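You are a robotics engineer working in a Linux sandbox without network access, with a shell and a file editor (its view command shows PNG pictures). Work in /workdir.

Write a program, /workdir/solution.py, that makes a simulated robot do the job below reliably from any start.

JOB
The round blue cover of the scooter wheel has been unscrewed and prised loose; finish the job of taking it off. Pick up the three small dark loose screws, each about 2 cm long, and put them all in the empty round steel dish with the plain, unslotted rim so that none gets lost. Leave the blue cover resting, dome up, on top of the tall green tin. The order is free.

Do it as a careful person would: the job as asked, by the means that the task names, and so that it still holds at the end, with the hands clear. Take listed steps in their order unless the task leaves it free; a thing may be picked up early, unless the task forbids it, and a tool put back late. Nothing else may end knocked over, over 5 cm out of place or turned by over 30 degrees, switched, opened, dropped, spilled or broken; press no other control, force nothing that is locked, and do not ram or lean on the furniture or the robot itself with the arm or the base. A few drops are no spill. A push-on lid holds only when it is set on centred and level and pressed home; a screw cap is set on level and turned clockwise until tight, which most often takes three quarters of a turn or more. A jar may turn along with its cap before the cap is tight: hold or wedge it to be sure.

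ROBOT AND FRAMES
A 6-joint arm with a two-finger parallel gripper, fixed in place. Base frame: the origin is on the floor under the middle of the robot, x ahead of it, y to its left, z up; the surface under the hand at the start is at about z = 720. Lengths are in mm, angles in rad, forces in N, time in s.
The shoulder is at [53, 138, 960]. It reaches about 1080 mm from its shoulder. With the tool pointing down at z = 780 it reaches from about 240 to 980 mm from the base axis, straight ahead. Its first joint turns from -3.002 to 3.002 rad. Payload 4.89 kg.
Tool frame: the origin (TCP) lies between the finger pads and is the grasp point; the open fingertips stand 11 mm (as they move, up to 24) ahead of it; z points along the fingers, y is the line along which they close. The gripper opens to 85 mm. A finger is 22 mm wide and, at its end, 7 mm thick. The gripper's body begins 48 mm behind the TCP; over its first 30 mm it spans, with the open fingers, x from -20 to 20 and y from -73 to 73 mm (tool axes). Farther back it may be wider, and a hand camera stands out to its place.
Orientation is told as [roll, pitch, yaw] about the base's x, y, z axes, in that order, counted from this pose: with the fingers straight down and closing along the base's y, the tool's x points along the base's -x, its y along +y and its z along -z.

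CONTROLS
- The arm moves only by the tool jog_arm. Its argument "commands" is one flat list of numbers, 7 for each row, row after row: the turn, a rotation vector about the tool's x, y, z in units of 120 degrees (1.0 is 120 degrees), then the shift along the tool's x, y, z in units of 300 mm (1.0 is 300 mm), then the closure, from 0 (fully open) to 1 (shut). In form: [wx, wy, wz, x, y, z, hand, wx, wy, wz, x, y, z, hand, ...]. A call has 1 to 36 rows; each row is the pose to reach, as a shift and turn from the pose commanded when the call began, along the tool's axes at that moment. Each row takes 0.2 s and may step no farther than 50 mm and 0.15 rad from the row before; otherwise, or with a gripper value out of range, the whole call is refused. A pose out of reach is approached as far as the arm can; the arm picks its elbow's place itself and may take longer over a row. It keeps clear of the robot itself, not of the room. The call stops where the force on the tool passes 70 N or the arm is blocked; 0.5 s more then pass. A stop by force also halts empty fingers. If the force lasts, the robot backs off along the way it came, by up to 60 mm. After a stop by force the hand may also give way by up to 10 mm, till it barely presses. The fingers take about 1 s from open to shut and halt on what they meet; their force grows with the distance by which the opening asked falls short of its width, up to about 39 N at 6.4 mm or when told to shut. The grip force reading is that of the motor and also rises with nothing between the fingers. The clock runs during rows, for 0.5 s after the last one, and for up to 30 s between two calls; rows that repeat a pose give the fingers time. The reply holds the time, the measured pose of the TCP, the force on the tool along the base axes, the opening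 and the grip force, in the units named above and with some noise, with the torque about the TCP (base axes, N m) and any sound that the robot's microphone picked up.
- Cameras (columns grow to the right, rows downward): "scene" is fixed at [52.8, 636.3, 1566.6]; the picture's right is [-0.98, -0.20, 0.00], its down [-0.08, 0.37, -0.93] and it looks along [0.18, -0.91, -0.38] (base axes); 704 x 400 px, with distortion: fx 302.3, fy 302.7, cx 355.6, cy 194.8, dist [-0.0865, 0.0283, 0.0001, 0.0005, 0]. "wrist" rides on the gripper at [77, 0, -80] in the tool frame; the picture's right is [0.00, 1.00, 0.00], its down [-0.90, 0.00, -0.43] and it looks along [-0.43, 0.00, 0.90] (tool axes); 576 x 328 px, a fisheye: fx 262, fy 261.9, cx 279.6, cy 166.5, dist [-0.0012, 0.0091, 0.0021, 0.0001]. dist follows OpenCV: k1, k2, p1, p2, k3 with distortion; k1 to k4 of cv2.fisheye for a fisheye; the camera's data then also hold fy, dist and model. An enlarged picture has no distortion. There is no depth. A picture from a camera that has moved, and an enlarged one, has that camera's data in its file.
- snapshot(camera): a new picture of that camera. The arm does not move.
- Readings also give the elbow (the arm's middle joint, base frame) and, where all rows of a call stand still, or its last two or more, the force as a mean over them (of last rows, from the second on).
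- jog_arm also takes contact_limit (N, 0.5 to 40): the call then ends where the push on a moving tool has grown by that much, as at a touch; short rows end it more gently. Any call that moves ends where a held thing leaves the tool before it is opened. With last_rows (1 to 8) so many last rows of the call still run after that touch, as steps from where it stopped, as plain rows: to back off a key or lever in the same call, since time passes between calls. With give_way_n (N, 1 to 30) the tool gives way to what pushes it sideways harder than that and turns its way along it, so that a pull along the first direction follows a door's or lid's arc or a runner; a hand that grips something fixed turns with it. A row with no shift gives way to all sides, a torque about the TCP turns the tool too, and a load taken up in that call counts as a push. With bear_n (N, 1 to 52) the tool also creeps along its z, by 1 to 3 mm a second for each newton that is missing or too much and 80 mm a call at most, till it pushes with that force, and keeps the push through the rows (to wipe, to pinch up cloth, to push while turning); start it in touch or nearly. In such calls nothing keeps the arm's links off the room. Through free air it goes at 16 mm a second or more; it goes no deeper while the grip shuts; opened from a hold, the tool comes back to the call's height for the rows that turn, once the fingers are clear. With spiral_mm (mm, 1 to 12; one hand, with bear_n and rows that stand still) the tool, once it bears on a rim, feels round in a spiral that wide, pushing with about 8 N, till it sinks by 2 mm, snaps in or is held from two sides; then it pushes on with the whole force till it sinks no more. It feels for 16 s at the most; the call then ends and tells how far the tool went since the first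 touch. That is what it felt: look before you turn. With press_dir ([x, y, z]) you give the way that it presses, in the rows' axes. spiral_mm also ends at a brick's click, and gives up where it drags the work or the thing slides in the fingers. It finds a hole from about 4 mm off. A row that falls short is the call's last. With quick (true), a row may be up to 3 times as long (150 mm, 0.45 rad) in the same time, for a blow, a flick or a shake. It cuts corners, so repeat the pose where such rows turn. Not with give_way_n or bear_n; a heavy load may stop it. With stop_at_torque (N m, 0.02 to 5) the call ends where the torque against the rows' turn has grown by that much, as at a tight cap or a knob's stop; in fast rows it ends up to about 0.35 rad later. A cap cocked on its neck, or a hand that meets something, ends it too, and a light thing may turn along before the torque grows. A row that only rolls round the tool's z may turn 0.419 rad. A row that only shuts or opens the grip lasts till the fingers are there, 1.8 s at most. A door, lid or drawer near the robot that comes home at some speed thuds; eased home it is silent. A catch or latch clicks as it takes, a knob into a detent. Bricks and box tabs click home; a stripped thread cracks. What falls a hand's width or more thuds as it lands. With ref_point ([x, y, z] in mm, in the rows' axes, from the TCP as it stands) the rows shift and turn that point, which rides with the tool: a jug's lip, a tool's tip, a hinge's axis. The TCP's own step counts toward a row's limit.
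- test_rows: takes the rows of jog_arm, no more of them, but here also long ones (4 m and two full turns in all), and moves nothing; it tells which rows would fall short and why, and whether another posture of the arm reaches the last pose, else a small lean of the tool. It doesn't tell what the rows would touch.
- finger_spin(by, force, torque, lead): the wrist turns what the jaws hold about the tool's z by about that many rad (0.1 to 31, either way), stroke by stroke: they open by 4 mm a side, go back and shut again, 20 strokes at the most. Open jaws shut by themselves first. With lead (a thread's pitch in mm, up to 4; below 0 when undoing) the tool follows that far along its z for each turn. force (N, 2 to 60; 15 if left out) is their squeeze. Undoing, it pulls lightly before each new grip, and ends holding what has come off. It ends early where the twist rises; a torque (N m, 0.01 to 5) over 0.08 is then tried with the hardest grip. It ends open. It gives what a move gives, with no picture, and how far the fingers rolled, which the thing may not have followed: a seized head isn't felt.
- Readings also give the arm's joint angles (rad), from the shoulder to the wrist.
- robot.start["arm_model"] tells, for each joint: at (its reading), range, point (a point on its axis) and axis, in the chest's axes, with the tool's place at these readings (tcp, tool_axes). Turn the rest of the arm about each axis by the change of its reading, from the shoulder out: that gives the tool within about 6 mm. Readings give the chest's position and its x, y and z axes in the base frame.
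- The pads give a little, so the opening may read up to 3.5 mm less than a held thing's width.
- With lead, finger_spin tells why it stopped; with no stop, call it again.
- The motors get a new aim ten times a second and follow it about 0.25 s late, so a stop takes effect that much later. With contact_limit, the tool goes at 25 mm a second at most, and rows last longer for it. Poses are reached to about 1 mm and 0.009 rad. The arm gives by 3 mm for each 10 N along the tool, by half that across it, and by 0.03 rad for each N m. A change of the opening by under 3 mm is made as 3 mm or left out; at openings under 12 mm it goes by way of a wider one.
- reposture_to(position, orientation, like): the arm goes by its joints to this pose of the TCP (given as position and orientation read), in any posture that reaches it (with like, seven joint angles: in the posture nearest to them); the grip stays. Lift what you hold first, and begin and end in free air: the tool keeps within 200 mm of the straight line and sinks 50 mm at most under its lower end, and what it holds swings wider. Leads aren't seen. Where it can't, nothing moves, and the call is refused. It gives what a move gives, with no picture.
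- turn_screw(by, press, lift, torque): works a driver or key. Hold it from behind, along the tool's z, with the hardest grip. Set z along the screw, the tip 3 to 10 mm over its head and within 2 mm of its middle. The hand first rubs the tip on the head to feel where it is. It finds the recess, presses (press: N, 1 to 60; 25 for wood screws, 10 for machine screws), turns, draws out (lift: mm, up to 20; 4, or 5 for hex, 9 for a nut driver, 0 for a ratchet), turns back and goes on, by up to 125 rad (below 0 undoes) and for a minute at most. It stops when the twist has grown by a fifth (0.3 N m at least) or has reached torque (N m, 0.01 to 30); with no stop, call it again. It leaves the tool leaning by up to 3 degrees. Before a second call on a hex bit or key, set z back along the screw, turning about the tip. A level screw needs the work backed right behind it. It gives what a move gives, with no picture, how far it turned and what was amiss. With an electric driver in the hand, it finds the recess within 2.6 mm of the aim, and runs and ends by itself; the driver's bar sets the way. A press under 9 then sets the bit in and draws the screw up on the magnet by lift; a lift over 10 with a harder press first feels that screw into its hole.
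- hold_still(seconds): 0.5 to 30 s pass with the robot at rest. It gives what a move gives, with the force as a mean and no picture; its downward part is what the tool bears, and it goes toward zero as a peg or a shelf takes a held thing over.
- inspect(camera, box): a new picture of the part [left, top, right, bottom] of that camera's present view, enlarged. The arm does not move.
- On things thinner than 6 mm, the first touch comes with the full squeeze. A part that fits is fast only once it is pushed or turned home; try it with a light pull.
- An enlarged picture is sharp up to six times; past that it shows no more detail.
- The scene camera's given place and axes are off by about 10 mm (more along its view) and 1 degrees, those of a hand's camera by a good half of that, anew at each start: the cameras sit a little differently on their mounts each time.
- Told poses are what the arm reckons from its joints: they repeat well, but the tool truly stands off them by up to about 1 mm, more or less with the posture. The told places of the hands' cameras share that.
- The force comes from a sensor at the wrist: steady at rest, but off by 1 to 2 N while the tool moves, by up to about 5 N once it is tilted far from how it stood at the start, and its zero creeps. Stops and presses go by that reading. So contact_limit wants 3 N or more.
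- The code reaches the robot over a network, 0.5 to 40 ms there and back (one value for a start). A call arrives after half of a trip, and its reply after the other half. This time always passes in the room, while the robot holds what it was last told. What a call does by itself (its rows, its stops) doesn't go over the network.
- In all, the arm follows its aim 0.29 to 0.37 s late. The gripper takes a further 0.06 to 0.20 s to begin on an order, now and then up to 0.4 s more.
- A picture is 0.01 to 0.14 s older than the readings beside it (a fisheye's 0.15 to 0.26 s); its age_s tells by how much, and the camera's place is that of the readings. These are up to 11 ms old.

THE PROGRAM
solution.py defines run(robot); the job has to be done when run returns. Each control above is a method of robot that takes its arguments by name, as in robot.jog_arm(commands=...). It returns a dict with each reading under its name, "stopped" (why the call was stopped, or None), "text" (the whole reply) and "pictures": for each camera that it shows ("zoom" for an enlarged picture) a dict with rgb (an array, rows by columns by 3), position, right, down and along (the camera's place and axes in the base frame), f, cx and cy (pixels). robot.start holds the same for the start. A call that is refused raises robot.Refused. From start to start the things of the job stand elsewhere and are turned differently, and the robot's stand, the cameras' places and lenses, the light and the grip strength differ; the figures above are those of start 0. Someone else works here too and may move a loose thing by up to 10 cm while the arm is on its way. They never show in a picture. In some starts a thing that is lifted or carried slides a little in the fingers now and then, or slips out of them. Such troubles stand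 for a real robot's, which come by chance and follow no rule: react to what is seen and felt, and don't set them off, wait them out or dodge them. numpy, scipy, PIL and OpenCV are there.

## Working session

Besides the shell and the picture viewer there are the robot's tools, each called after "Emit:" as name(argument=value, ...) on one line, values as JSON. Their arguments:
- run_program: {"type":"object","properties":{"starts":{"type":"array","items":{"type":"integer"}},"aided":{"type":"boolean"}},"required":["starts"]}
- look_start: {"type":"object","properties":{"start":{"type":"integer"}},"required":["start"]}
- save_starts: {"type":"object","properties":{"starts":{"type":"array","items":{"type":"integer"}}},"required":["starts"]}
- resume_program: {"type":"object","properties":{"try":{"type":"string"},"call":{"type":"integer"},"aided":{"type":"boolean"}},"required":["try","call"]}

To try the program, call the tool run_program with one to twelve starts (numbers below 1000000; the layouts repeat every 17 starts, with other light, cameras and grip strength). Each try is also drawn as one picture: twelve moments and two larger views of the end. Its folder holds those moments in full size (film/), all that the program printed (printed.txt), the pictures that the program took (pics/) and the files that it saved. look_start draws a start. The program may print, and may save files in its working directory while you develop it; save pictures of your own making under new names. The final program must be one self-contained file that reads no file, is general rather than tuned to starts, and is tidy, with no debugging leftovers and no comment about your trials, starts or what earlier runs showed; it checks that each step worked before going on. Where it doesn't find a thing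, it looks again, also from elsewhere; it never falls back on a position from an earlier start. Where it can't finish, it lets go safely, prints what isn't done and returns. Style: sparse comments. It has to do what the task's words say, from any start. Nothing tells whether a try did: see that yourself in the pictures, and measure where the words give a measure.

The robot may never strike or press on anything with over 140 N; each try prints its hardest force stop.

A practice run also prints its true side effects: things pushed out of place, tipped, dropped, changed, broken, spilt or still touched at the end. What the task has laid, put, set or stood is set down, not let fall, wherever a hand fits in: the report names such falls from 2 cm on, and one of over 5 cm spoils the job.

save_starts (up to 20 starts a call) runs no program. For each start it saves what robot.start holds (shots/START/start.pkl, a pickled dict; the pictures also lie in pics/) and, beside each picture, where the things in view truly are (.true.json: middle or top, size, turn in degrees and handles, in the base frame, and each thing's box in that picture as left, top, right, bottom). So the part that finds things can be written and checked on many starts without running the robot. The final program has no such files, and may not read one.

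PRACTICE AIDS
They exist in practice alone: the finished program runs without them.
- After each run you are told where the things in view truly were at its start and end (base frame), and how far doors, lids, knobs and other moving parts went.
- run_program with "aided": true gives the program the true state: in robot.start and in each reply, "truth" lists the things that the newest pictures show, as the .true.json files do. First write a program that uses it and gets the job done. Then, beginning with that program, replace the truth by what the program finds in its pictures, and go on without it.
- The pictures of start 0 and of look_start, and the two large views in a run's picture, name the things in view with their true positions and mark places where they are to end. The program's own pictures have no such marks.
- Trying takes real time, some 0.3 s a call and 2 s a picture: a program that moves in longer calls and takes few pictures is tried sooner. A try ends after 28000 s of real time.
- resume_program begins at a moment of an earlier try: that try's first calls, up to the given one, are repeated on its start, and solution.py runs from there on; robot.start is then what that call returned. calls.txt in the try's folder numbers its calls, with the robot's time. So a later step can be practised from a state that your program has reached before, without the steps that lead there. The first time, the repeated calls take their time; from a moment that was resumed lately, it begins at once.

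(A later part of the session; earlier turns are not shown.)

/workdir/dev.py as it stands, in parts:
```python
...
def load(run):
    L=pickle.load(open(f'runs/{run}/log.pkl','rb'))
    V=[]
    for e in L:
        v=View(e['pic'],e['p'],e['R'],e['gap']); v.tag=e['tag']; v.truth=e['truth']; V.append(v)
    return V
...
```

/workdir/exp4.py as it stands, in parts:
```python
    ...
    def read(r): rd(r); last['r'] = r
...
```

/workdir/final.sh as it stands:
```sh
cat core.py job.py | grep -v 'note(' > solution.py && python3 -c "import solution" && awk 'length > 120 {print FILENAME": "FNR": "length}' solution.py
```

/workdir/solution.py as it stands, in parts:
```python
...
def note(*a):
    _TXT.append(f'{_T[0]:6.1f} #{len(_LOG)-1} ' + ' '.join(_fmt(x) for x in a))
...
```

Emit:
run_program(starts=[229,243,247,215,226,232,208,212], aided=true)

```text
start 229: the program ran to its end; ended at 964 s after 452 calls; force stops 0; side effects: none; picture: runs/040_start229/film.png
truly, at the start (base frame, mm): steel parts dish middle [793.0, 65.0, 741.0], turned 161.0 degrees; wheel cover middle [550.0, -290.0, 824.0], turned -90.0 degrees; grease tin middle [554.0, -713.0, 809.0], turned -10.0 degrees; scooter wheel middle [670.0, -350.0, 767.0], turned -90.0 degrees
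truly, at the end (base frame, mm): cover screw middle [748.0, 93.0, 744.0], turned 17.0 degrees; steel parts dish middle [757.0, 67.0, 741.0], turned 163.0 degrees; cover screw middle [732.0, 44.0, 739.0], turned -11.0 degrees; cover screw middle [788.0, 68.0, 744.0], turned 177.0 degrees; wheel cover middle [550.0, -290.0, 824.0], turned -90.0 degrees; grease tin middle [554.0, -713.0, 809.0], turned -10.0 degrees; spark plug middle [841.0, 301.0, 926.0], turned -90.0 degrees; screwdriver middle [924.0, -185.0, 865.0], turned 6.0 degrees; wire brush middle [1069.0, -41.0, 858.0], turned -118.0 degrees
truly, parts that move: wheel axle turns from 0 (shut) to 360 (open) degrees: 0 at the start, 0 to 0 on the way, 0 at the end
Not done: the cover is not resting on the green tin.

start 243: the program ran to its end; ended at 317 s after 163 calls; force stops 0; side effects: none; picture: runs/040_start243/film.png
truly, at the start (base frame, mm): steel parts dish middle [783.0, 1.0, 741.0], turned -69.0 degrees; cover screw middle [982.0, 158.0, 860.0], turned -71.0 degrees; wheel cover middle [550.0, -290.0, 824.0], turned -90.0 degrees; grease tin middle [568.0, -685.0, 809.0], turned -2.0 degrees
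truly, at the end (base frame, mm): cover screw middle [773.0, 28.0, 744.0], turned -158.0 degrees; steel parts dish middle [783.0, 1.0, 741.0], turned -69.0 degrees; cover screw middle [763.0, -8.0, 739.0], turned 143.0 degrees; cover screw middle [813.0, 0.0, 744.0], turned -49.0 degrees; wheel cover middle [550.0, -290.0, 824.0], turned -90.0 degrees; grease tin middle [568.0, -685.0, 809.0], turned -2.0 degrees; screwdriver middle [924.0, -185.0, 865.0], turned 6.0 degrees; spark plug middle [841.0, 301.0, 926.0], turned -90.0 degrees; wire brush middle [1069.0, -41.0, 858.0], turned -118.0 degrees; scooter wheel middle [670.0, -350.0, 767.0], turned -90.0 degrees
truly, parts that move: wheel axle turns from 0 (shut) to 360 (open) degrees: 0 at the start, 0 to 0 on the way, 0 at the end
Not done: the cover is not resting on the green tin.

start 247: the program ran to its end; ended at 437 s after 218 calls; force stops 0; side effects: none; picture: runs/040_start247/film.png
truly, at the start (base frame, mm): steel parts dish middle [710.0, -62.0, 741.0], turned -7.0 degrees; wheel cover middle [450.0, -340.0, 824.0], turned -90.0 degrees; grease tin middle [498.0, -768.0, 809.0], turned 177.0 degrees
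truly, at the end (base frame, mm): cover screw middle [665.0, -6.0, 739.0], turned 33.0 degrees; steel parts dish middle [680.0, -38.0, 741.0], turned -12.0 degrees; cover screw middle [655.0, -58.0, 744.0], turned -142.0 degrees; cover screw middle [701.0, -30.0, 739.0], turned 47.0 degrees; wheel cover middle [450.0, -340.0, 824.0], turned -90.0 degrees; grease tin middle [498.0, -768.0, 809.0], turned 177.0 degrees; spark plug middle [741.0, 251.0, 926.0], turned -90.0 degrees; screwdriver middle [824.0, -235.0, 865.0], turned 6.0 degrees; wire brush middle [969.0, -91.0, 858.0], turned -118.0 degrees; scooter wheel middle [570.0, -400.0, 767.0], turned -90.0 degrees
truly, parts that move: wheel axle turns from 0 (shut) to 360 (open) degrees: 0 at the start, 0 to 0 on the way, 0 at the end
Not done: the cover is not resting on the green tin.

start 215: the program ran to its end; ended at 692 s after 335 calls; force stops 0; side effects: none; picture: runs/040_start215/film.png
truly, at the start (base frame, mm): cover screw middle [894.0, 16.0, 860.0], turned 5.0 degrees; steel parts dish middle [737.0, 51.0, 741.0], turned -180.0 degrees; cover screw middle [854.0, 145.0, 860.0], turned -171.0 degrees; cover screw middle [911.0, 78.0, 860.0], turned 29.0 degrees; wheel cover middle [500.0, -240.0, 824.0], turned -90.0 degrees; grease tin middle [521.0, -637.0, 809.0], turned 37.0 degrees; scooter wheel middle [620.0, -300.0, 767.0], turned -90.0 degrees
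truly, at the end (base frame, mm): cover screw middle [667.0, 31.0, 739.0], turned -35.0 degrees; steel parts dish middle [699.0, 50.0, 741.0], turned 180.0 degrees; cover screw middle [729.0, 49.0, 744.0], turned -178.0 degrees; cover screw middle [690.0, 78.0, 744.0], turned 27.0 degrees; wheel cover middle [500.0, -240.0, 824.0], turned -90.0 degrees; grease tin middle [521.0, -637.0, 809.0], turned 37.0 degrees; screwdriver middle [874.0, -135.0, 865.0], turned 6.0 degrees; spark plug middle [791.0, 351.0, 926.0], turned -90.0 degrees; wire brush middle [1019.0, 9.0, 858.0], turned -118.0 degrees; scooter wheel middle [620.0, -300.0, 767.0], turned -90.0 degrees
truly, parts that move: wheel axle turns from 0 (shut) to 360 (open) degrees: 0 at the start, 0 to 0 on the way, 0 at the end
Not done: the cover is not resting on the green tin.

start 226: the program ran to its end; ended at 721 s after 352 calls; force stops 0; side effects: none; picture: runs/040_start226/film.png
truly, at the start (base frame, mm): steel parts dish middle [783.0, 1.0, 741.0], turned -69.0 degrees; wheel cover middle [550.0, -290.0, 824.0], turned -90.0 degrees; grease tin middle [568.0, -685.0, 809.0], turned -2.0 degrees; spark plug middle [841.0, 301.0, 926.0], turned -90.0 degrees; old engine middle [886.0, 494.0, 852.0], turned -90.0 degrees
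truly, at the end (base frame, mm): cover screw middle [772.0, 3.0, 744.0], turned -157.0 degrees; steel parts dish middle [741.0, 2.0, 741.0], turned -69.0 degrees; cover screw middle [728.0, 29.0, 744.0], turned -77.0 degrees; cover screw middle [718.0, -25.0, 739.0], turned 47.0 degrees; wheel cover middle [550.0, -290.0, 824.0], turned -90.0 degrees; grease tin middle [568.0, -685.0, 809.0], turned -2.0 degrees; spark plug middle [841.0, 301.0, 926.0], turned -90.0 degrees; screwdriver middle [924.0, -185.0, 865.0], turned 6.0 degrees; wire brush middle [1069.0, -41.0, 858.0], turned -118.0 degrees; scooter wheel middle [670.0, -350.0, 767.0], turned -90.0 degrees
truly, parts that move: wheel axle turns from 0 (shut) to 360 (open) degrees: 0 at the start, 0 to 0 on the way, 0 at the end
Not done: the cover is not resting on the green tin.

start 232: the program ran to its end; ended at 422 s after 203 calls; force stops 0; side effects: none; picture: runs/040_start232/film.png
truly, at the start (base frame, mm): steel parts dish middle [737.0, 51.0, 741.0], turned -180.0 degrees; cover screw middle [854.0, 145.0, 860.0], turned -171.0 degrees; wheel cover middle [500.0, -240.0, 824.0], turned -90.0 degrees; grease tin middle [521.0, -637.0, 809.0], turned 37.0 degrees; scooter wheel middle [620.0, -300.0, 767.0], turned -90.0 degrees
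truly, at the end (base frame, mm): cover screw middle [705.0, 32.0, 739.0], turned -80.0 degrees; steel parts dish middle [737.0, 51.0, 741.0], turned -180.0 degrees; cover screw middle [727.0, 80.0, 744.0], turned -177.0 degrees; cover screw middle [766.0, 52.0, 744.0], turned 28.0 degrees; wheel cover middle [500.0, -240.0, 824.0], turned -90.0 degrees; grease tin middle [521.0, -637.0, 809.0], turned 37.0 degrees; screwdriver middle [874.0, -135.0, 865.0], turned 6.0 degrees; spark plug middle [791.0, 351.0, 926.0], turned -90.0 degrees; wire brush middle [1019.0, 9.0, 858.0], turned -118.0 degrees; scooter wheel middle [620.0, -300.0, 767.0], turned -90.0 degrees; scooter fork middle [1117.0, 11.0, 902.0], turned -90.0 degrees
truly, parts that move: wheel axle turns from 0 (shut) to 360 (open) degrees: 0 at the start, 0 to 0 on the way, 0 at the end
Not done: the cover is not resting on the green tin.

start 208: the program ran to its end; ended at 791 s after 373 calls; force stops 0; side effects: none; picture: runs/040_start208/film.png
truly, at the start (base frame, mm): steel parts dish middle [739.0, 76.0, 741.0], turned -174.0 degrees; wheel cover middle [500.0, -290.0, 824.0], turned -90.0 degrees; grease tin middle [507.0, -672.0, 809.0], turned 179.0 degrees; spark plug middle [791.0, 301.0, 926.0], turned -90.0 degrees
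truly, at the end (base frame, mm): steel parts dish middle [708.0, 78.0, 741.0], turned -172.0 degrees; wheel cover middle [500.0, -290.0, 824.0], turned -90.0 degrees; grease tin middle [507.0, -672.0, 809.0], turned 179.0 degrees; clutch cover middle [606.0, -917.0, 740.0], turned -90.0 degrees; scooter wheel middle [620.0, -350.0, 767.0], turned -90.0 degrees
truly, parts that move: wheel axle turns from 0 (shut) to 360 (open) degrees: 0 at the start, 0 to 0 on the way, 0 at the end
Gave up a step: no other loose screw was found.
Not done: only 2 of 3 screws are in the dish.
Not done: the cover is not resting on the green tin.

start 212: the program ran to its end; ended at 728 s after 354 calls; force stops 0; side effects: none; picture: runs/040_start212/film.png
truly, at the start (base frame, mm): cover screw middle [923.0, 130.0, 860.0], turned 16.0 degrees; steel parts dish middle [793.0, 65.0, 741.0], turned 161.0 degrees; cover screw middle [893.0, 161.0, 860.0], turned -134.0 degrees; cover screw middle [916.0, -21.0, 860.0], turned 169.0 degrees; wheel cover middle [550.0, -290.0, 824.0], turned -90.0 degrees; grease tin middle [554.0, -713.0, 809.0], turned -10.0 degrees; scooter wheel middle [670.0, -350.0, 767.0], turned -90.0 degrees
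truly, at the end (base frame, mm): wheel cover middle [550.0, -290.0, 824.0], turned -90.0 degrees; grease tin middle [554.0, -713.0, 809.0], turned -10.0 degrees; scooter wheel middle [670.0, -350.0, 767.0], turned -90.0 degrees; brake drum middle [912.0, -641.0, 738.0], turned -90.0 degrees; clutch cover middle [656.0, -917.0, 740.0], turned -90.0 degrees; hammer middle [985.0, -427.0, 861.0], turned -93.0 degrees
truly, parts that move: wheel axle turns from 0 (shut) to 360 (open) degrees: 0 at the start, 0 to 0 on the way, 0 at the end
Gave up a step: no other loose screw was found.
Not done: only 2 of 3 screws are in the dish.
Not done: the cover is not resting on the green tin.
```

```bash
cd /workdir && python3 summ.py 040; sh final.sh; for s in 208 212; do echo == $s; cut -c1-150 runs/040_start$s/notes.txt | sed -n '/DROPPED/,$p' | grep -E "confirm|grasp|DROPPED|closed|shift|short" | head -40; done
```

```text
 208 c0.87S g11.8 =1/1 c0.86S g11.8 =2/2 c0.85S g11.8 D =2/2 c0.39L c0.36L c0.52L c0.25L c0.20L c0.35L c0.26L c0.29L SHIFT c0.22L c0.25L c0.38L c0.52L c0.23L c0.23L c0.35L c0.28L
 212 c0.84S g11.5 t =1/1 c0.87S g11.5 =2/2 c0.90S g11.5 D =2/2 c0.35L c0.71L NOGRASP SHIFT c0.35L c0.72L NOGRASP c0.35L c0.40L c0.25L c0.29L c0.17L c0.24L c0.32L c0.28L c0.22L c0.27L c0.28L c0.27L c0.17L c0.15L c0.19L c0.13L
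 215 c0.90S g11.6 =1/1 c0.88S g11.6 =2/2 c0.85S g11.6 t D =2/2 c0.34L c0.39L c0.41L c0.29L c0.22L c0.26L c0.30L c0.28L c0.30L c0.28S c0.25L c0.25S c0.25I c0.40L c0.07I c0.08S c0.13I SHIFT c0.73L HOVER0.23 g10.8 t =3/3
 226 c0.84S HOVER0.19 c0.87S g11.6 =1/1 c0.86S g11.6 =2/2 c0.60L g11.6 D =2/2 c0.37L c0.34L c0.39L c0.29L c0.26L c0.35L c0.35L SHIFT c0.29L c0.65L TOUCH@596.1 c0.29L c0.24L c0.27L c0.64L g11.6 =3/3
 229 c0.86S g11.5 =1/1 c0.87S g11.5 =2/2 c0.36L c0.87S g11.5 D =2/2 c0.27I SHIFT c0.36L c0.32L c0.79S HOVER0.23 c0.59L HOVER0.44 TOUCH@587.8 c0.33L c0.25L c0.26L c0.62L HOVER0.47 TOUCH@686.6 c0.23L c0.62L HOVER0.46 TOUCH@761.6 c0.25L c0.63L t TOUCH@840.4 g0.0 t c0.25L c0.24L c0.75L t HOVER0.26 g20.3 t =3/3
 232 c0.87S g11.5 =1/1 c0.88S g11.5 t =2/2 c0.89S g11.5 t D =2/2 c0.34L c0.39L c0.28L c0.22L c0.30L c0.27L c0.64S t g11.5 t =3/3
 243 c0.87S g11.5 =1/1 c0.90S g11.5 =2/2 c0.88S HOVER0.05 c0.75L g11.5 D =2/2 c0.35L c0.34L c0.36L c0.65L t HOVER0.20 g4.0 t =3/3
 247 c0.91S g11.6 TOUCH@85.5 =1/1 c0.86S g11.6 =2/2 c0.87S g11.6 D =2/2 c0.29L c0.27L c0.60S NOGRASP SHIFT c0.89S g11.6 =3/3
== 208
 158.8 #25 DROPPED [797.9 132.9 820.0]
 209.1 #38 confirm [963.7 -145.2 854.1] 0.49 [961.0 -143.6 854.1] L 0.39
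 218.8 #41 confirm [991.1 -61.3 854.1] 0.48 [987.0 -59.4 854.1] L 0.36
 243.3 #47 confirm [908.1 -317.1 854.1] 0.52 [906.2 -316.9 854.1] L 0.52
 307.2 #59 confirm [720.6 416.2 729.3] 0.40 [713.9 414.2 723.9] L 0.25
 318.9 #61 confirm [841.2 422.2 723.9] 0.38 [835.3 428.6 723.9] L 0.20
 363.4 #71 confirm [457.6 15.5 723.9] 0.44 [461.6 13.2 723.9] L 0.35
 373.4 #74 confirm [676.9 30.4 723.9] 0.40 [667.6 38.4 723.9] L 0.26
 392.9 #79 confirm [500.2 19.6 723.9] 0.38 [494.5 16.6 723.9] L 0.29
 477.3 #96 shifted [-39.6 -0.5 0.5] [1.500 0.500 1.300]
 524.6 #106 confirm [661.9 -149.4 723.9] 0.45 [668.6 -145.3 723.9] L 0.22
 547.0 #110 confirm [870.9 341.8 723.9] 0.42 [878.4 345.3 723.9] L 0.25
 570.8 #116 confirm [964.2 -144.6 854.1] 0.49 [960.9 -143.7 854.1] L 0.38
 594.8 #122 confirm [908.3 -317.5 854.1] 0.51 [906.5 -316.9 854.1] L 0.52
 623.9 #128 confirm [638.6 -147.6 723.9] 0.38 [637.2 -154.5 723.9] L 0.23
 674.2 #137 confirm [722.3 411.4 729.3] 0.41 [730.4 414.5 723.9] L 0.23
 720.7 #147 confirm [457.2 14.9 723.9] 0.43 [451.7 12.2 723.9] L 0.35
 737.1 #152 confirm [494.3 19.1 723.9] 0.38 [497.0 17.2 723.9] L 0.28
== 212
 160.4 #25 DROPPED [865.3 109.6 900.0]
 198.9 #35 confirm [1039.2 -62.4 854.2] 0.56 [1034.7 -58.8 854.2] L 0.35
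 235.1 #43 confirm [887.8 136.5 724.0] 0.57 [888.0 136.4 724.0] L 0.71
 235.1 #43 no grasp [888.0 136.4 724.0] 0
 264.2 #48 shifted [-28.4 -27.9 0.9] [1.400 0.800 1.200]
 306.6 #58 confirm [1038.6 -62.3 854.2] 0.55 [1035.3 -59.3 854.2] L 0.35
 340.7 #66 confirm [887.5 136.4 724.0] 0.39 [888.1 136.3 724.0] L 0.72
 340.7 #66 no grasp [888.1 136.3 724.0] 0
 424.6 #84 confirm [1011.2 -144.9 854.2] 0.52 [1009.4 -142.9 854.2] L 0.35
 447.5 #90 confirm [956.0 -317.0 854.2] 0.48 [953.9 -316.9 854.2] L 0.40
 476.1 #96 confirm [791.0 -185.1 724.0] 0.37 [789.0 -180.0 724.0] L 0.25
 489.5 #99 confirm [773.0 -175.6 724.0] 0.36 [768.4 -168.4 724.0] L 0.29
 536.7 #108 confirm [857.2 419.9 724.0] 0.47 [856.4 416.2 724.0] L 0.17
 577.5 #116 confirm [791.8 106.0 729.4] 0.51 [797.0 100.7 724.0] L 0.24
 597.0 #121 confirm [502.5 15.2 724.0] 0.43 [499.1 13.3 724.0] L 0.32
 607.0 #124 confirm [551.9 18.9 724.0] 0.39 [556.4 17.4 724.0] L 0.28
 657.6 #134 confirm [914.7 -666.1 724.0] 0.50 [912.9 -664.8 724.0] L 0.22
 667.1 #137 confirm [900.1 -607.4 724.0] 0.42 [895.1 -606.0 724.0] L 0.27
 676.7 #140 confirm [885.4 -665.3 724.0] 0.36 [884.6 -664.7 724.0] L 0.28
 697.5 #145 confirm [628.8 -741.2 729.4] 0.43 [624.6 -730.6 724.0] L 0.27
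 705.4 #148 confirm [632.2 -722.1 724.0] 0.37 [635.6 -733.3 724.0] L 0.17
 712.5 #150 confirm [742.9 -727.5 724.0] 0.42 [749.1 -730.4 724.0] L 0.15
 723.3 #153 confirm [566.4 -717.3 724.0] 0.40 [572.1 -711.8 724.0] L 0.19
 727.9 #154 confirm [753.1 -741.7 724.0] 0.38 [754.4 -751.7 724.0] L 0.13
```

```bash
cd /workdir && sh final.sh; diff solution.py final_v2.py; grep -c "note(\|truth\|pickle\|open(" solution.py; cp solution.py final_v3.py; cp job.py job_v7.py
```

```text
1075c1075
<                 options += [(cost, p, R)] if room > 2 + 7 * lean else []
---
>                 options += [(cost, p, R)] if room > 2 else []
0
```

Emit:
run_program(starts=[8001,8002,8003,8004,8005,8006,8007,8008,8009,8010,8011,8012])

```text
start 8001: the program ran to its end; ended at 211 s after 116 calls; force stops 0; side effects: none; picture: runs/041_start8001/film.png
truly, at the start (base frame, mm): cover screw middle [894.0, 16.0, 860.0], turned 5.0 degrees; steel parts dish middle [737.0, 51.0, 741.0], turned -180.0 degrees; cover screw middle [854.0, 145.0, 860.0], turned -171.0 degrees; cover screw middle [911.0, 78.0, 860.0], turned 29.0 degrees; wheel cover middle [500.0, -240.0, 824.0], turned -90.0 degrees; grease tin middle [521.0, -637.0, 809.0], turned 37.0 degrees; spark plug middle [791.0, 351.0, 926.0], turned -90.0 degrees
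truly, at the end (base frame, mm): cover screw middle [728.0, 80.0, 744.0], turned 9.0 degrees; steel parts dish middle [737.0, 51.0, 741.0], turned -180.0 degrees; cover screw middle [713.0, 33.0, 744.0], turned -176.0 degrees; cover screw middle [766.0, 51.0, 744.0], turned 28.0 degrees; wheel cover middle [521.0, -639.0, 901.0], turned -88.0 degrees; grease tin middle [521.0, -637.0, 809.0], turned 37.0 degrees; scooter wheel middle [620.0, -300.0, 767.0], turned -90.0 degrees
Done: the screws are in the dish and the cover rests on the tin.

start 8002: the program ran to its end; ended at 212 s after 116 calls; force stops 0; side effects: none; picture: runs/041_start8002/film.png
truly, at the start (base frame, mm): steel parts dish middle [740.0, 63.0, 741.0], turned 117.0 degrees; cover screw middle [897.0, -46.0, 860.0], turned -96.0 degrees; wheel cover middle [500.0, -290.0, 824.0], turned -90.0 degrees; grease tin middle [513.0, -722.0, 809.0], turned 12.0 degrees; scooter wheel middle [620.0, -350.0, 767.0], turned -90.0 degrees
truly, at the end (base frame, mm): cover screw middle [730.0, 92.0, 744.0], turned 101.0 degrees; steel parts dish middle [740.0, 63.0, 741.0], turned 117.0 degrees; cover screw middle [717.0, 46.0, 744.0], turned 169.0 degrees; cover screw middle [770.0, 63.0, 744.0], turned -89.0 degrees; wheel cover middle [513.0, -725.0, 901.0], turned -90.0 degrees; grease tin middle [513.0, -722.0, 809.0], turned 12.0 degrees; scooter wheel middle [620.0, -350.0, 767.0], turned -90.0 degrees
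truly, parts that move: wheel axle turns from 0 (shut) to 360 (open) degrees: 0 at the start, 0 to 0 on the way, 0 at the end
Done: the screws are in the dish and the cover rests on the tin.

start 8003: the program ran to its end; ended at 222 s after 117 calls; force stops 0; side effects: none; picture: runs/041_start8003/film.png
truly, at the start (base frame, mm): cover screw middle [906.0, 175.0, 860.0], turned -95.0 degrees; steel parts dish middle [707.0, 115.0, 741.0], turned -71.0 degrees; cover screw middle [907.0, 145.0, 860.0], turned 43.0 degrees; cover screw middle [871.0, 128.0, 860.0], turned 147.0 degrees; wheel cover middle [500.0, -240.0, 824.0], turned -90.0 degrees; grease tin middle [528.0, -648.0, 809.0], turned 0.0 degrees; spark plug middle [791.0, 351.0, 926.0], turned -90.0 degrees
truly, at the end (base frame, mm): cover screw middle [697.0, 144.0, 744.0], turned -153.0 degrees; steel parts dish middle [707.0, 115.0, 741.0], turned -71.0 degrees; cover screw middle [682.0, 98.0, 744.0], turned 45.0 degrees; cover screw middle [737.0, 116.0, 744.0], turned 146.0 degrees; wheel cover middle [528.0, -649.0, 901.0], turned -87.0 degrees; grease tin middle [528.0, -648.0, 809.0], turned 0.0 degrees; scooter wheel middle [620.0, -300.0, 767.0], turned -90.0 degrees
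Done: the screws are in the dish and the cover rests on the tin.

start 8004: the program ran to its end; ended at 245 s after 128 calls; force stops 0; side effects: none; picture: runs/041_start8004/film.png
truly, at the start (base frame, mm): cover screw middle [891.0, -41.0, 860.0], turned -37.0 degrees; steel parts dish middle [709.0, 11.0, 741.0], turned -4.0 degrees; cover screw middle [899.0, -5.0, 860.0], turned 135.0 degrees; cover screw middle [907.0, -76.0, 860.0], turned -141.0 degrees; wheel cover middle [550.0, -340.0, 824.0], turned -90.0 degrees; grease tin middle [556.0, -733.0, 809.0], turned -88.0 degrees; scooter wheel middle [670.0, -400.0, 767.0], turned -90.0 degrees
truly, at the end (base frame, mm): cover screw middle [695.0, 65.0, 739.0], turned -118.0 degrees; steel parts dish middle [709.0, 11.0, 741.0], turned -4.0 degrees; cover screw middle [700.0, 38.0, 744.0], turned 136.0 degrees; cover screw middle [667.0, 12.0, 739.0], turned -11.0 degrees; wheel cover middle [557.0, -742.0, 902.0], turned -91.0 degrees; grease tin middle [556.0, -733.0, 809.0], turned -88.0 degrees; scooter wheel middle [670.0, -400.0, 767.0], turned -90.0 degrees
truly, parts that move: wheel axle turns from 0 (shut) to 360 (open) degrees: 0 at the start, 0 to 0 on the way, 0 at the end
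Done: the screws are in the dish and the cover rests on the tin.

start 8005: the program ran to its end; ended at 212 s after 113 calls; force stops 0; side effects: none; picture: runs/041_start8005/film.png
truly, at the start (base frame, mm): cover screw middle [844.0, 106.0, 860.0], turned -108.0 degrees; steel parts dish middle [555.0, 118.0, 741.0], turned 126.0 degrees; cover screw middle [844.0, 237.0, 860.0], turned 170.0 degrees; cover screw middle [901.0, 90.0, 860.0], turned -175.0 degrees; wheel cover middle [500.0, -240.0, 824.0], turned -90.0 degrees; grease tin middle [516.0, -649.0, 809.0], turned -91.0 degrees; scooter wheel middle [620.0, -300.0, 767.0], turned -90.0 degrees
truly, at the end (base frame, mm): cover screw middle [532.0, 136.0, 744.0], turned -92.0 degrees; steel parts dish middle [555.0, 118.0, 741.0], turned 126.0 degrees; cover screw middle [546.0, 90.0, 744.0], turned 177.0 degrees; cover screw middle [580.0, 151.0, 739.0], turned 157.0 degrees; wheel cover middle [522.0, -658.0, 902.0], turned -91.0 degrees; grease tin middle [516.0, -649.0, 809.0], turned -91.0 degrees; scooter wheel middle [620.0, -300.0, 767.0], turned -90.0 degrees
Done: the screws are in the dish and the cover rests on the tin.

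start 8006: the program ran to its end; ended at 213 s after 116 calls; force stops 0; side effects: none; picture: runs/041_start8006/film.png
truly, at the start (base frame, mm): cover screw middle [940.0, 137.0, 860.0], turned 62.0 degrees; steel parts dish middle [646.0, -2.0, 741.0], turned -94.0 degrees; cover screw middle [855.0, 46.0, 860.0], turned 11.0 degrees; cover screw middle [868.0, -19.0, 860.0], turned 65.0 degrees; wheel cover middle [500.0, -290.0, 824.0], turned -90.0 degrees; grease tin middle [509.0, -691.0, 809.0], turned 89.0 degrees; spark plug middle [791.0, 301.0, 926.0], turned -90.0 degrees
truly, at the end (base frame, mm): cover screw middle [620.0, -19.0, 744.0], turned 52.0 degrees; steel parts dish middle [646.0, -2.0, 741.0], turned -94.0 degrees; cover screw middle [677.0, -2.0, 744.0], turned 12.0 degrees; cover screw middle [637.0, 25.0, 744.0], turned 72.0 degrees; wheel cover middle [509.0, -691.0, 901.0], turned -90.0 degrees; grease tin middle [509.0, -691.0, 809.0], turned 89.0 degrees; scooter wheel middle [620.0, -350.0, 767.0], turned -90.0 degrees
Done: the screws are in the dish and the cover rests on the tin.

start 8007: the program ran to its end; ended at 210 s after 117 calls; force stops 0; side effects: none; picture: runs/041_start8007/film.png
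truly, at the start (base frame, mm): cover screw middle [908.0, -9.0, 860.0], turned 139.0 degrees; steel parts dish middle [649.0, -28.0, 741.0], turned -17.0 degrees; cover screw middle [897.0, 60.0, 860.0], turned -153.0 degrees; cover screw middle [838.0, 124.0, 860.0], turned -54.0 degrees; wheel cover middle [500.0, -290.0, 824.0], turned -90.0 degrees; grease tin middle [510.0, -752.0, 809.0], turned -175.0 degrees; spark plug middle [791.0, 301.0, 926.0], turned -90.0 degrees
truly, at the end (base frame, mm): cover screw middle [638.0, 0.0, 744.0], turned 136.0 degrees; steel parts dish middle [649.0, -28.0, 741.0], turned -17.0 degrees; cover screw middle [679.0, -28.0, 744.0], turned -160.0 degrees; cover screw middle [624.0, -46.0, 744.0], turned -51.0 degrees; wheel cover middle [510.0, -754.0, 901.0], turned -90.0 degrees; grease tin middle [510.0, -752.0, 809.0], turned -175.0 degrees; scooter wheel middle [620.0, -350.0, 767.0], turned -90.0 degrees
Done: the screws are in the dish and the cover rests on the tin.

start 8008: the program ran to its end; ended at 251 s after 129 calls; force stops 0; side effects: none; picture: runs/041_start8008/film.png
truly, at the start (base frame, mm): cover screw middle [863.0, 184.0, 860.0], turned -118.0 degrees; steel parts dish middle [569.0, 51.0, 741.0], turned 177.0 degrees; cover screw middle [900.0, 47.0, 860.0], turned 107.0 degrees; cover screw middle [859.0, 134.0, 860.0], turned -165.0 degrees; wheel cover middle [500.0, -290.0, 824.0], turned -90.0 degrees; grease tin middle [511.0, -729.0, 809.0], turned 96.0 degrees; spark plug middle [791.0, 301.0, 926.0], turned -90.0 degrees
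truly, at the end (base frame, mm): cover screw middle [558.0, 79.0, 744.0], turned -113.0 degrees; steel parts dish middle [569.0, 51.0, 741.0], turned 177.0 degrees; cover screw middle [547.0, 33.0, 739.0], turned 131.0 degrees; cover screw middle [599.0, 50.0, 744.0], turned -168.0 degrees; wheel cover middle [512.0, -735.0, 902.0], turned -92.0 degrees; grease tin middle [511.0, -729.0, 809.0], turned 96.0 degrees; scooter wheel middle [620.0, -350.0, 767.0], turned -90.0 degrees
Done: the screws are in the dish and the cover rests on the tin.

start 8009: the program ran to its end; ended at 210 s after 116 calls; force stops 0; side effects: none; picture: runs/041_start8009/film.png
truly, at the start (base frame, mm): steel parts dish middle [578.0, -19.0, 741.0], turned 87.0 degrees; wheel cover middle [500.0, -290.0, 824.0], turned -90.0 degrees; grease tin middle [549.0, -753.0, 809.0], turned -1.0 degrees; scooter wheel middle [620.0, -350.0, 767.0], turned -90.0 degrees
truly, at the end (base frame, mm): cover screw middle [569.0, 8.0, 744.0], turned 144.0 degrees; steel parts dish middle [578.0, -19.0, 741.0], turned 87.0 degrees; cover screw middle [607.0, -19.0, 744.0], turned 64.0 degrees; cover screw middle [554.0, -38.0, 744.0], turned -39.0 degrees; wheel cover middle [549.0, -754.0, 901.0], turned -90.0 degrees; grease tin middle [549.0, -753.0, 809.0], turned -1.0 degrees; scooter wheel middle [620.0, -350.0, 767.0], turned -90.0 degrees
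truly, parts that move: wheel axle turns from 0 (shut) to 360 (open) degrees: 0 at the start, 0 to 0 on the way, 0 at the end
Done: the screws are in the dish and the cover rests on the tin.

start 8010: the program ran to its end; ended at 249 s after 138 calls; force stops 0; side effects: none; picture: runs/041_start8010/film.png
truly, at the start (base frame, mm): steel parts dish middle [741.0, -1.0, 741.0], turned 24.0 degrees; cover screw middle [881.0, -69.0, 860.0], turned -123.0 degrees; wheel cover middle [500.0, -340.0, 824.0], turned -90.0 degrees; grease tin middle [505.0, -755.0, 809.0], turned -92.0 degrees; scooter wheel middle [620.0, -400.0, 767.0], turned -90.0 degrees
truly, at the end (base frame, mm): cover screw middle [734.0, 28.0, 739.0], turned -96.0 degrees; steel parts dish middle [741.0, -1.0, 741.0], turned 24.0 degrees; cover screw middle [772.0, 0.0, 744.0], turned -119.0 degrees; cover screw middle [717.0, -18.0, 744.0], turned -102.0 degrees; wheel cover middle [504.0, -755.0, 901.0], turned -90.0 degrees; grease tin middle [505.0, -755.0, 809.0], turned -92.0 degrees; scooter wheel middle [620.0, -400.0, 767.0], turned -90.0 degrees
Done: the screws are in the dish and the cover rests on the tin.

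start 8011: the program ran to its end; ended at 220 s after 120 calls; force stops 0; side effects: none; picture: runs/041_start8011/film.png
truly, at the start (base frame, mm): steel parts dish middle [739.0, 76.0, 741.0], turned -174.0 degrees; wheel cover middle [500.0, -290.0, 824.0], turned -90.0 degrees; grease tin middle [507.0, -672.0, 809.0], turned 179.0 degrees; scooter wheel middle [620.0, -350.0, 767.0], turned -90.0 degrees
truly, at the end (base frame, mm): cover screw middle [770.0, 75.0, 744.0], turned 154.0 degrees; steel parts dish middle [739.0, 76.0, 741.0], turned -174.0 degrees; cover screw middle [747.0, 104.0, 744.0], turned 83.0 degrees; cover screw middle [708.0, 83.0, 739.0], turned -89.0 degrees; wheel cover middle [506.0, -672.0, 901.0], turned -90.0 degrees; grease tin middle [507.0, -672.0, 809.0], turned 179.0 degrees; scooter wheel middle [620.0, -350.0, 767.0], turned -90.0 degrees
Done: the screws are in the dish and the cover rests on the tin.

start 8012: the program ran to its end; ended at 250 s after 135 calls; force stops 0; side effects: none; picture: runs/041_start8012/film.png
truly, at the start (base frame, mm): steel parts dish middle [783.0, 1.0, 741.0], turned -69.0 degrees; wheel cover middle [550.0, -290.0, 824.0], turned -90.0 degrees; grease tin middle [568.0, -685.0, 809.0], turned -2.0 degrees; spark plug middle [841.0, 301.0, 926.0], turned -90.0 degrees
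truly, at the end (base frame, mm): cover screw middle [813.0, 3.0, 744.0], turned -158.0 degrees; steel parts dish middle [783.0, 1.0, 741.0], turned -69.0 degrees; cover screw middle [780.0, 0.0, 744.0], turned -76.0 degrees; cover screw middle [756.0, 0.0, 739.0], turned -52.0 degrees; wheel cover middle [573.0, -691.0, 902.0], turned -87.0 degrees; grease tin middle [568.0, -685.0, 809.0], turned -2.0 degrees; scooter wheel middle [670.0, -350.0, 767.0], turned -90.0 degrees
Done: the screws are in the dish and the cover rests on the tin.
```

```bash
cd /workdir && ls runs/041_start8004/pics | head -8; cat runs/041_start8004/pics/$(ls runs/041_start8004/pics | grep zoom | grep json | head -1); cat > seq.py <<'E'
import sys,glob,json,numpy as np
for d in sorted(glob.glob(f'runs/{sys.argv[1]}_*')):
    out=[]
    for f in sorted(glob.glob(d+'/pics/*.json')):
        if 'scene' in f or 'true' in f: continue
        j=json.load(open(f)); p=np.array(j['position']); a=np.array(j['along']); n=f.split('/')[-1][:3]
        if 'zoom' in f:
            c='H' if (p[0]>700 and 960<p[2]<1035) else ('h' if p[2]<930 else ('d' if out and out[-1] in 'Dd' else 'c'))
        else:
            c='r' if p[2]<930 and a[2]<-0.7 else ('D' if 1030<p[2]<1100 and a[2]<-0.9 else '.')
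        out.append(c)
    print(d.split('start')[1],''.join(out))
E
mv seq.py pseq.py; python3 pseq.py 041; python3 pseq.py 039
```

```text
000_scene.json
000_scene.png
000_wrist.json
000_wrist.png
003_wrist.json
003_wrist.png
006_wrist.json
006_wrist.png
{"position": [777.0, 63.8, 1081.6], "right": [0.6798, 0.7334, -0.0012], "down": [0.6098, -0.5643, 0.5564], "along": [0.4074, -0.3791, -0.8309], "f": 1255.9, "cx": 296.1, "cy": 290.6, "age_s": 0.248}8001 ..........ccHrDdddHrDdddHrDd.....
8002 ..........ccHrDdddHrDdddHrDd.....
8003 ..........ccHrDdddHrDdddHrDd.....
8004 ..........ccHrDdddHccHrDd...ccHDd.....
8005 ..........ccHDdddHrDdddHrDd.....
8006 ..........ccHrDdddHrDdddHrDd.....
8007 ..........ccHrDdddHrDdddHrDd.....
8008 ..........ccHccHrDdddHrDd...ccHrDd.....
8009 ..........ccHrDdddHrDdddHrDd.....
8010 ..........ccHccHrDddH...ccHrDdddHrDd.....
8011 ..........ccHrDdddHDd...ccHrDd.....
8012 ..........ccHccHrDd...ccHrDdddHrDd.....
7001 ..........ccHccHrDdddHrDd...ccHrDd.....
7002 ..........ccHrDdddHrDdddHrDd.....
7003 ..........ccHrDdddHrDdddHrDd.....
7004 ..........ccHccHrDdddHrDd...ccHrDd.....
7005 ..........ccHrDdddHrDdddHrDd.....
7006 ..........ccHccHrDdddHrDd...ccHrDd.....
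7007 ..........ccHccHrDddH...ccHrDdddHrDd.....
7008 ..........ccHrDdddHrDdddHrDd.....
7009 ..........ccHrDdddHrDdddHrDd.....
7010 ..........ccHrDdddHrDddHc...ccHrDd.....
7011 ..........ccHrDdddHrDdddHrDd.....
7012 ..........ccHrDdddHccHrDd...ccHrDd.....
```

View /workdir/runs/041_start8004/film.png

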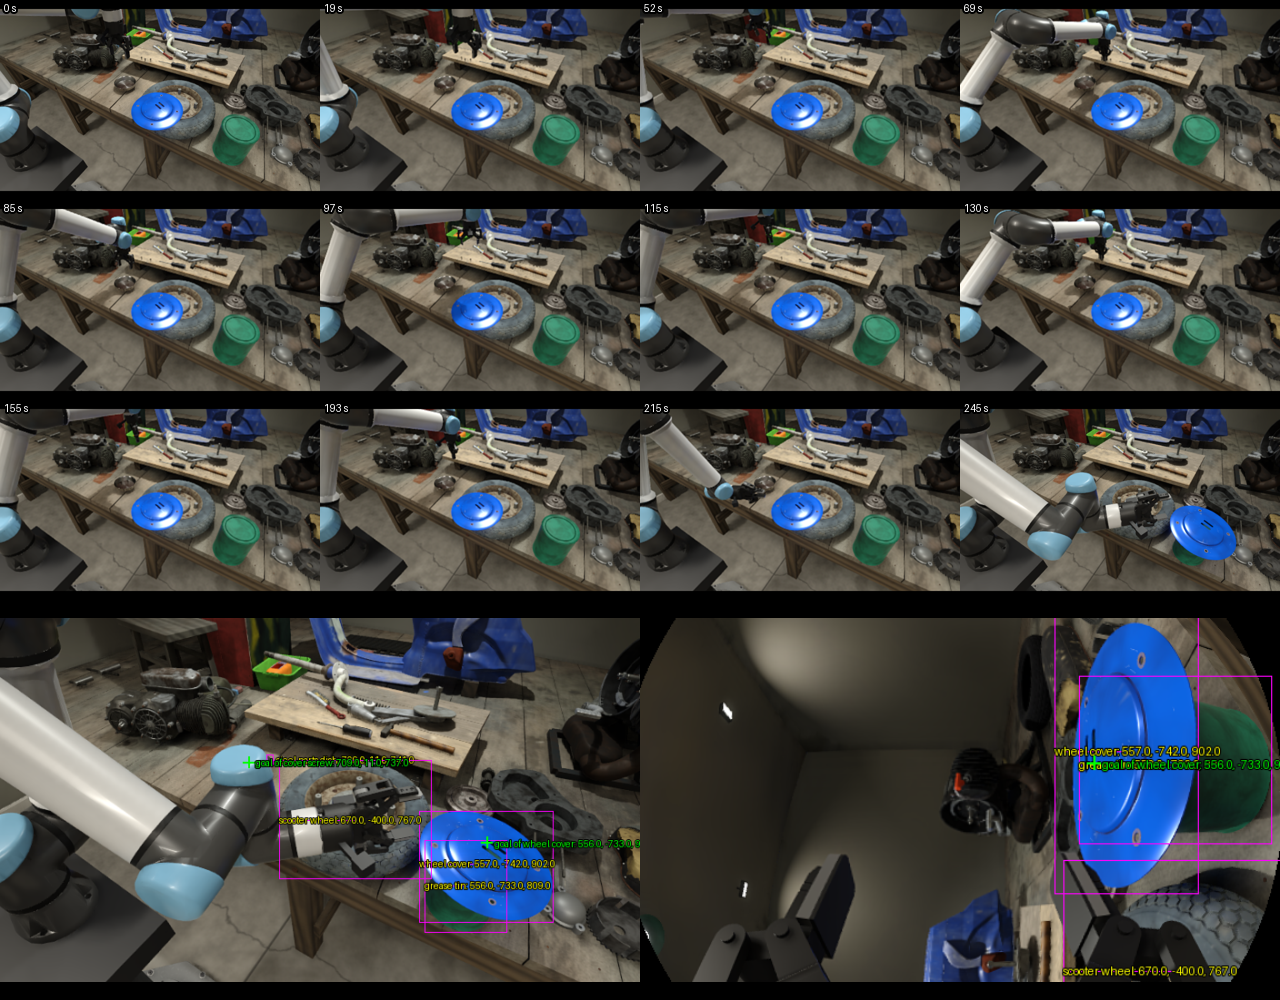

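```bash
cd /workdir && cat > t35.py <<'E'
import sys,glob,json,numpy as np,cv2
rows=[]
for s in (8004,8005,8011):
    d=f'runs/041_start{s}'; fs=[f for f in sorted(glob.glob(d+'/pics/*.json')) if 'scene' not in f and 'true' not in f]
    out=[]
    for f in fs:
        j=json.load(open(f)); p=np.array(j['position']); a=np.array(j['along'])
        if 'zoom' in f: c='H' if (p[0]>700 and 960<p[2]<1035) else ('h' if p[2]<930 else ('d' if out and out[-1] in 'Dd' else 'c'))
        else: c='r' if p[2]<930 and a[2]<-0.7 else ('D' if 1030<p[2]<1100 and a[2]<-0.9 else '.')
        out.append(c)
    i=''.join(out).index('HD')
    print(s,[f.split('/')[-1] for f in fs[i:i+3]])
    ims=[cv2.imread(f[:-5]+'.png') for f in fs[i:i+3]]
    rows.append(np.hstack([cv2.resize(im,(int(im.shape[1]*300/im.shape[0]),300)) for im in ims]))
w=max(r.shape[1] for r in rows)
cv2.imwrite('v/slip41.png',np.vstack([np.pad(r,((0,0),(0,w-r.shape[1]),(0,0))) for r in rows]))
E
python3 t35.py; sed -n 25,45p runs/041_start8005/calls.txt | tr '\n' ';'; echo; sed -n 25,45p runs/041_start8006/calls.txt | tr '\n' ';'; echo; grep -h "left the tool" runs/0[1-3]*/notes.txt | cut -c1-110 | awk '{print $7,$8,$9}' | tr -d '[]' | awk '{print $1,$2,$3}' | head -70 | column -c 160
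```

```text
8004 ['116_zoom.json', '125_wrist.json', '127_zoom.json']
8005 ['034_zoom.json', '048_wrist.json', '051_zoom.json']
8011 ['065_zoom.json', '079_wrist.json', '081_zoom.json']
25 61.4 s jog_arm;26 63.8 s jog_arm;27 63.8 s inspect;28 67.3 s jog_arm;29 68.8 s jog_arm;30 70.7 s jog_arm;31 72.6 s jog_arm;32 75.3 s jog_arm;33 76.9 s jog_arm;34 78.8 s jog_arm;35 80.6 s jog_arm;36 82.7 s jog_arm;37 84.4 s jog_arm;38 84.5 s snapshot;39 85.9 s jog_arm;40 85.9 s inspect;41 88.2 s jog_arm;42 90.9 s jog_arm;43 91.0 s inspect;44 94.5 s jog_arm;45 94.5 s inspect;
25 61.7 s jog_arm;26 64.0 s jog_arm;27 64.0 s inspect;28 67.5 s jog_arm;29 69.0 s jog_arm;30 70.9 s jog_arm;31 73.4 s jog_arm;32 74.9 s jog_arm;33 76.6 s jog_arm;34 76.6 s snapshot;35 78.1 s jog_arm;36 79.9 s jog_arm;37 81.0 s jog_arm;38 83.3 s jog_arm;39 85.0 s jog_arm;40 86.8 s jog_arm;41 86.8 s snapshot;42 88.2 s jog_arm;43 88.2 s inspect;44 90.4 s jog_arm;45 93.0 s jog_arm;bash: column: command not found
```

View /workdir/v/slip41.png

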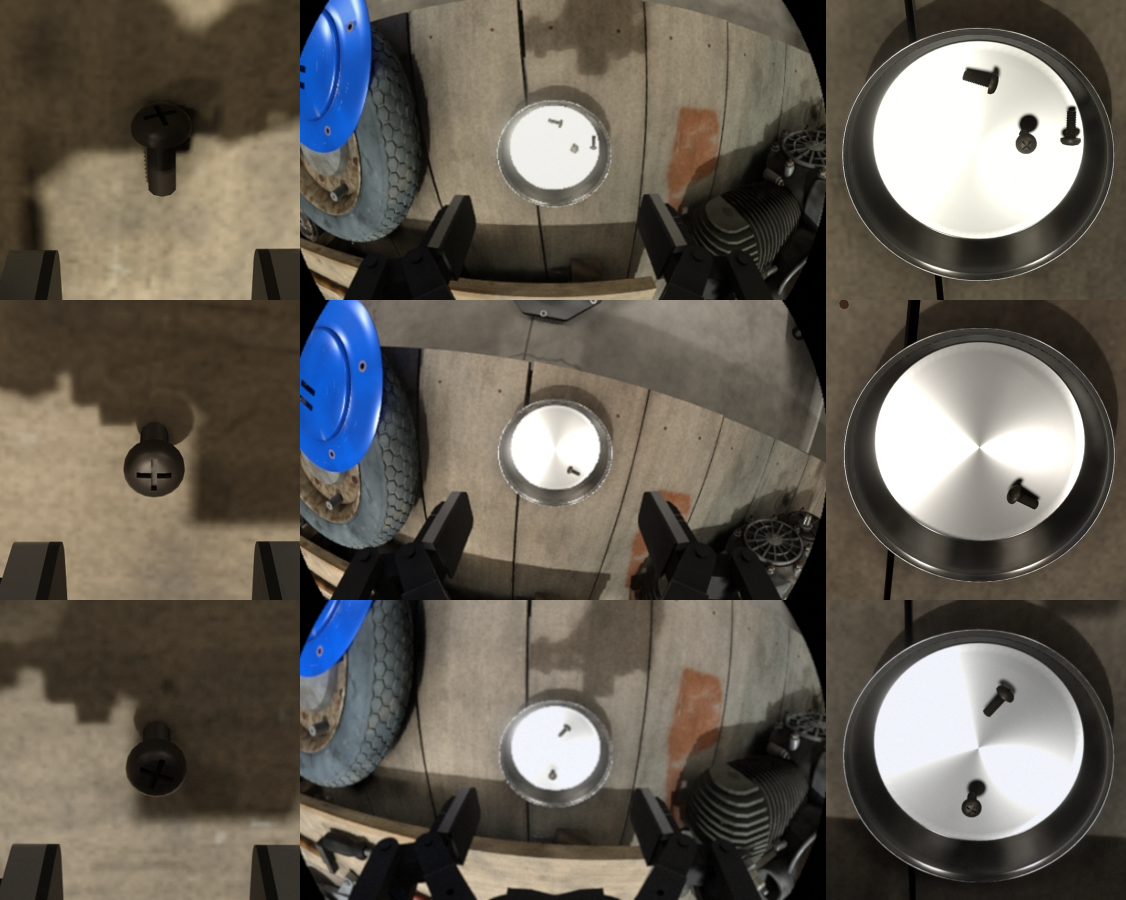

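```bash
cd /workdir && python3 - <<'E'
import glob,re
n=0;runs=0
for d in sorted(glob.glob('runs/0[1-4]*')):
    try: L=open(d+'/notes.txt').read().split('\n')
    except: continue
    if int(d[5:8])<17: continue
    runs+=1
    last=None
    for l in L:
        w=l.split()
        if len(w)>3 and w[2]=='closed': last=(float(w[0]),w[-1],re.findall(r'\[(.*?)\]',l)[0])
        if len(w)>3 and w[2]=='pinched': last=(float(w[0]),'cover','')
        if 'left the tool' in l:
            n+=1
            print(d[5:].ljust(14),'after %.1f s'%(float(w[0])-last[0]),last[1],'from',last[2],'at',re.findall(r'\[(.*?)\]',l)[1])
print(n,runs)
E
```

```text
017_start50    after 5.8 s 11.70 from 869.1 -19.0 860.1 at 677.9 -1.6 873.3
021_start56    after 8.2 s 11.50 from 896.4 77.0 860.2 at 813.8 2.8 807.9
021_start56    after 4.9 s 11.50 from 982.2 159.2 860.2 at 760.9 19.1 915.2
021_start57    after 7.9 s 11.60 from 873.6 42.8 854.6 at 526.6 18.1 948.0
021_start62    after 5.7 s 11.50 from 910.8 76.6 859.9 at 712.0 30.7 872.7
021_start65    after 4.0 s 11.50 from 891.5 -41.5 859.9 at 710.8 -12.4 913.8
022_start70    after 7.9 s 20.40 from 775.9 50.9 725.8 at 574.4 6.0 805.8
023_start87    after 3.7 s 4.00 from 825.6 -98.4 724.0 at 759.3 -88.0 847.2
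025_start100   after 8.4 s 11.50 from 845.1 237.9 859.2 at 713.6 181.3 896.5
025_start109   after 4.9 s 11.50 from 918.5 -73.8 860.0 at 668.8 -85.4 873.2
035_start208   after 13.5 s 11.80 from 902.1 51.3 860.0 at 731.3 104.0 807.3
035_start208   after 1.3 s 9.50 from 803.1 116.5 724.4 at 778.6 108.1 775.4
035_start214   after 4.0 s 11.60 from 892.5 63.5 859.8 at 695.4 26.4 884.4
036_start213   after 8.2 s 11.60 from 812.6 -1.1 859.7 at 739.9 -61.9 873.1
036_start225   after 3.3 s 11.50 from 900.4 51.5 860.0 at 900.6 52.5 953.9
037_start230   after 9.0 s 11.50 from 895.9 86.2 860.5 at 701.0 -33.4 782.1
16 106
```

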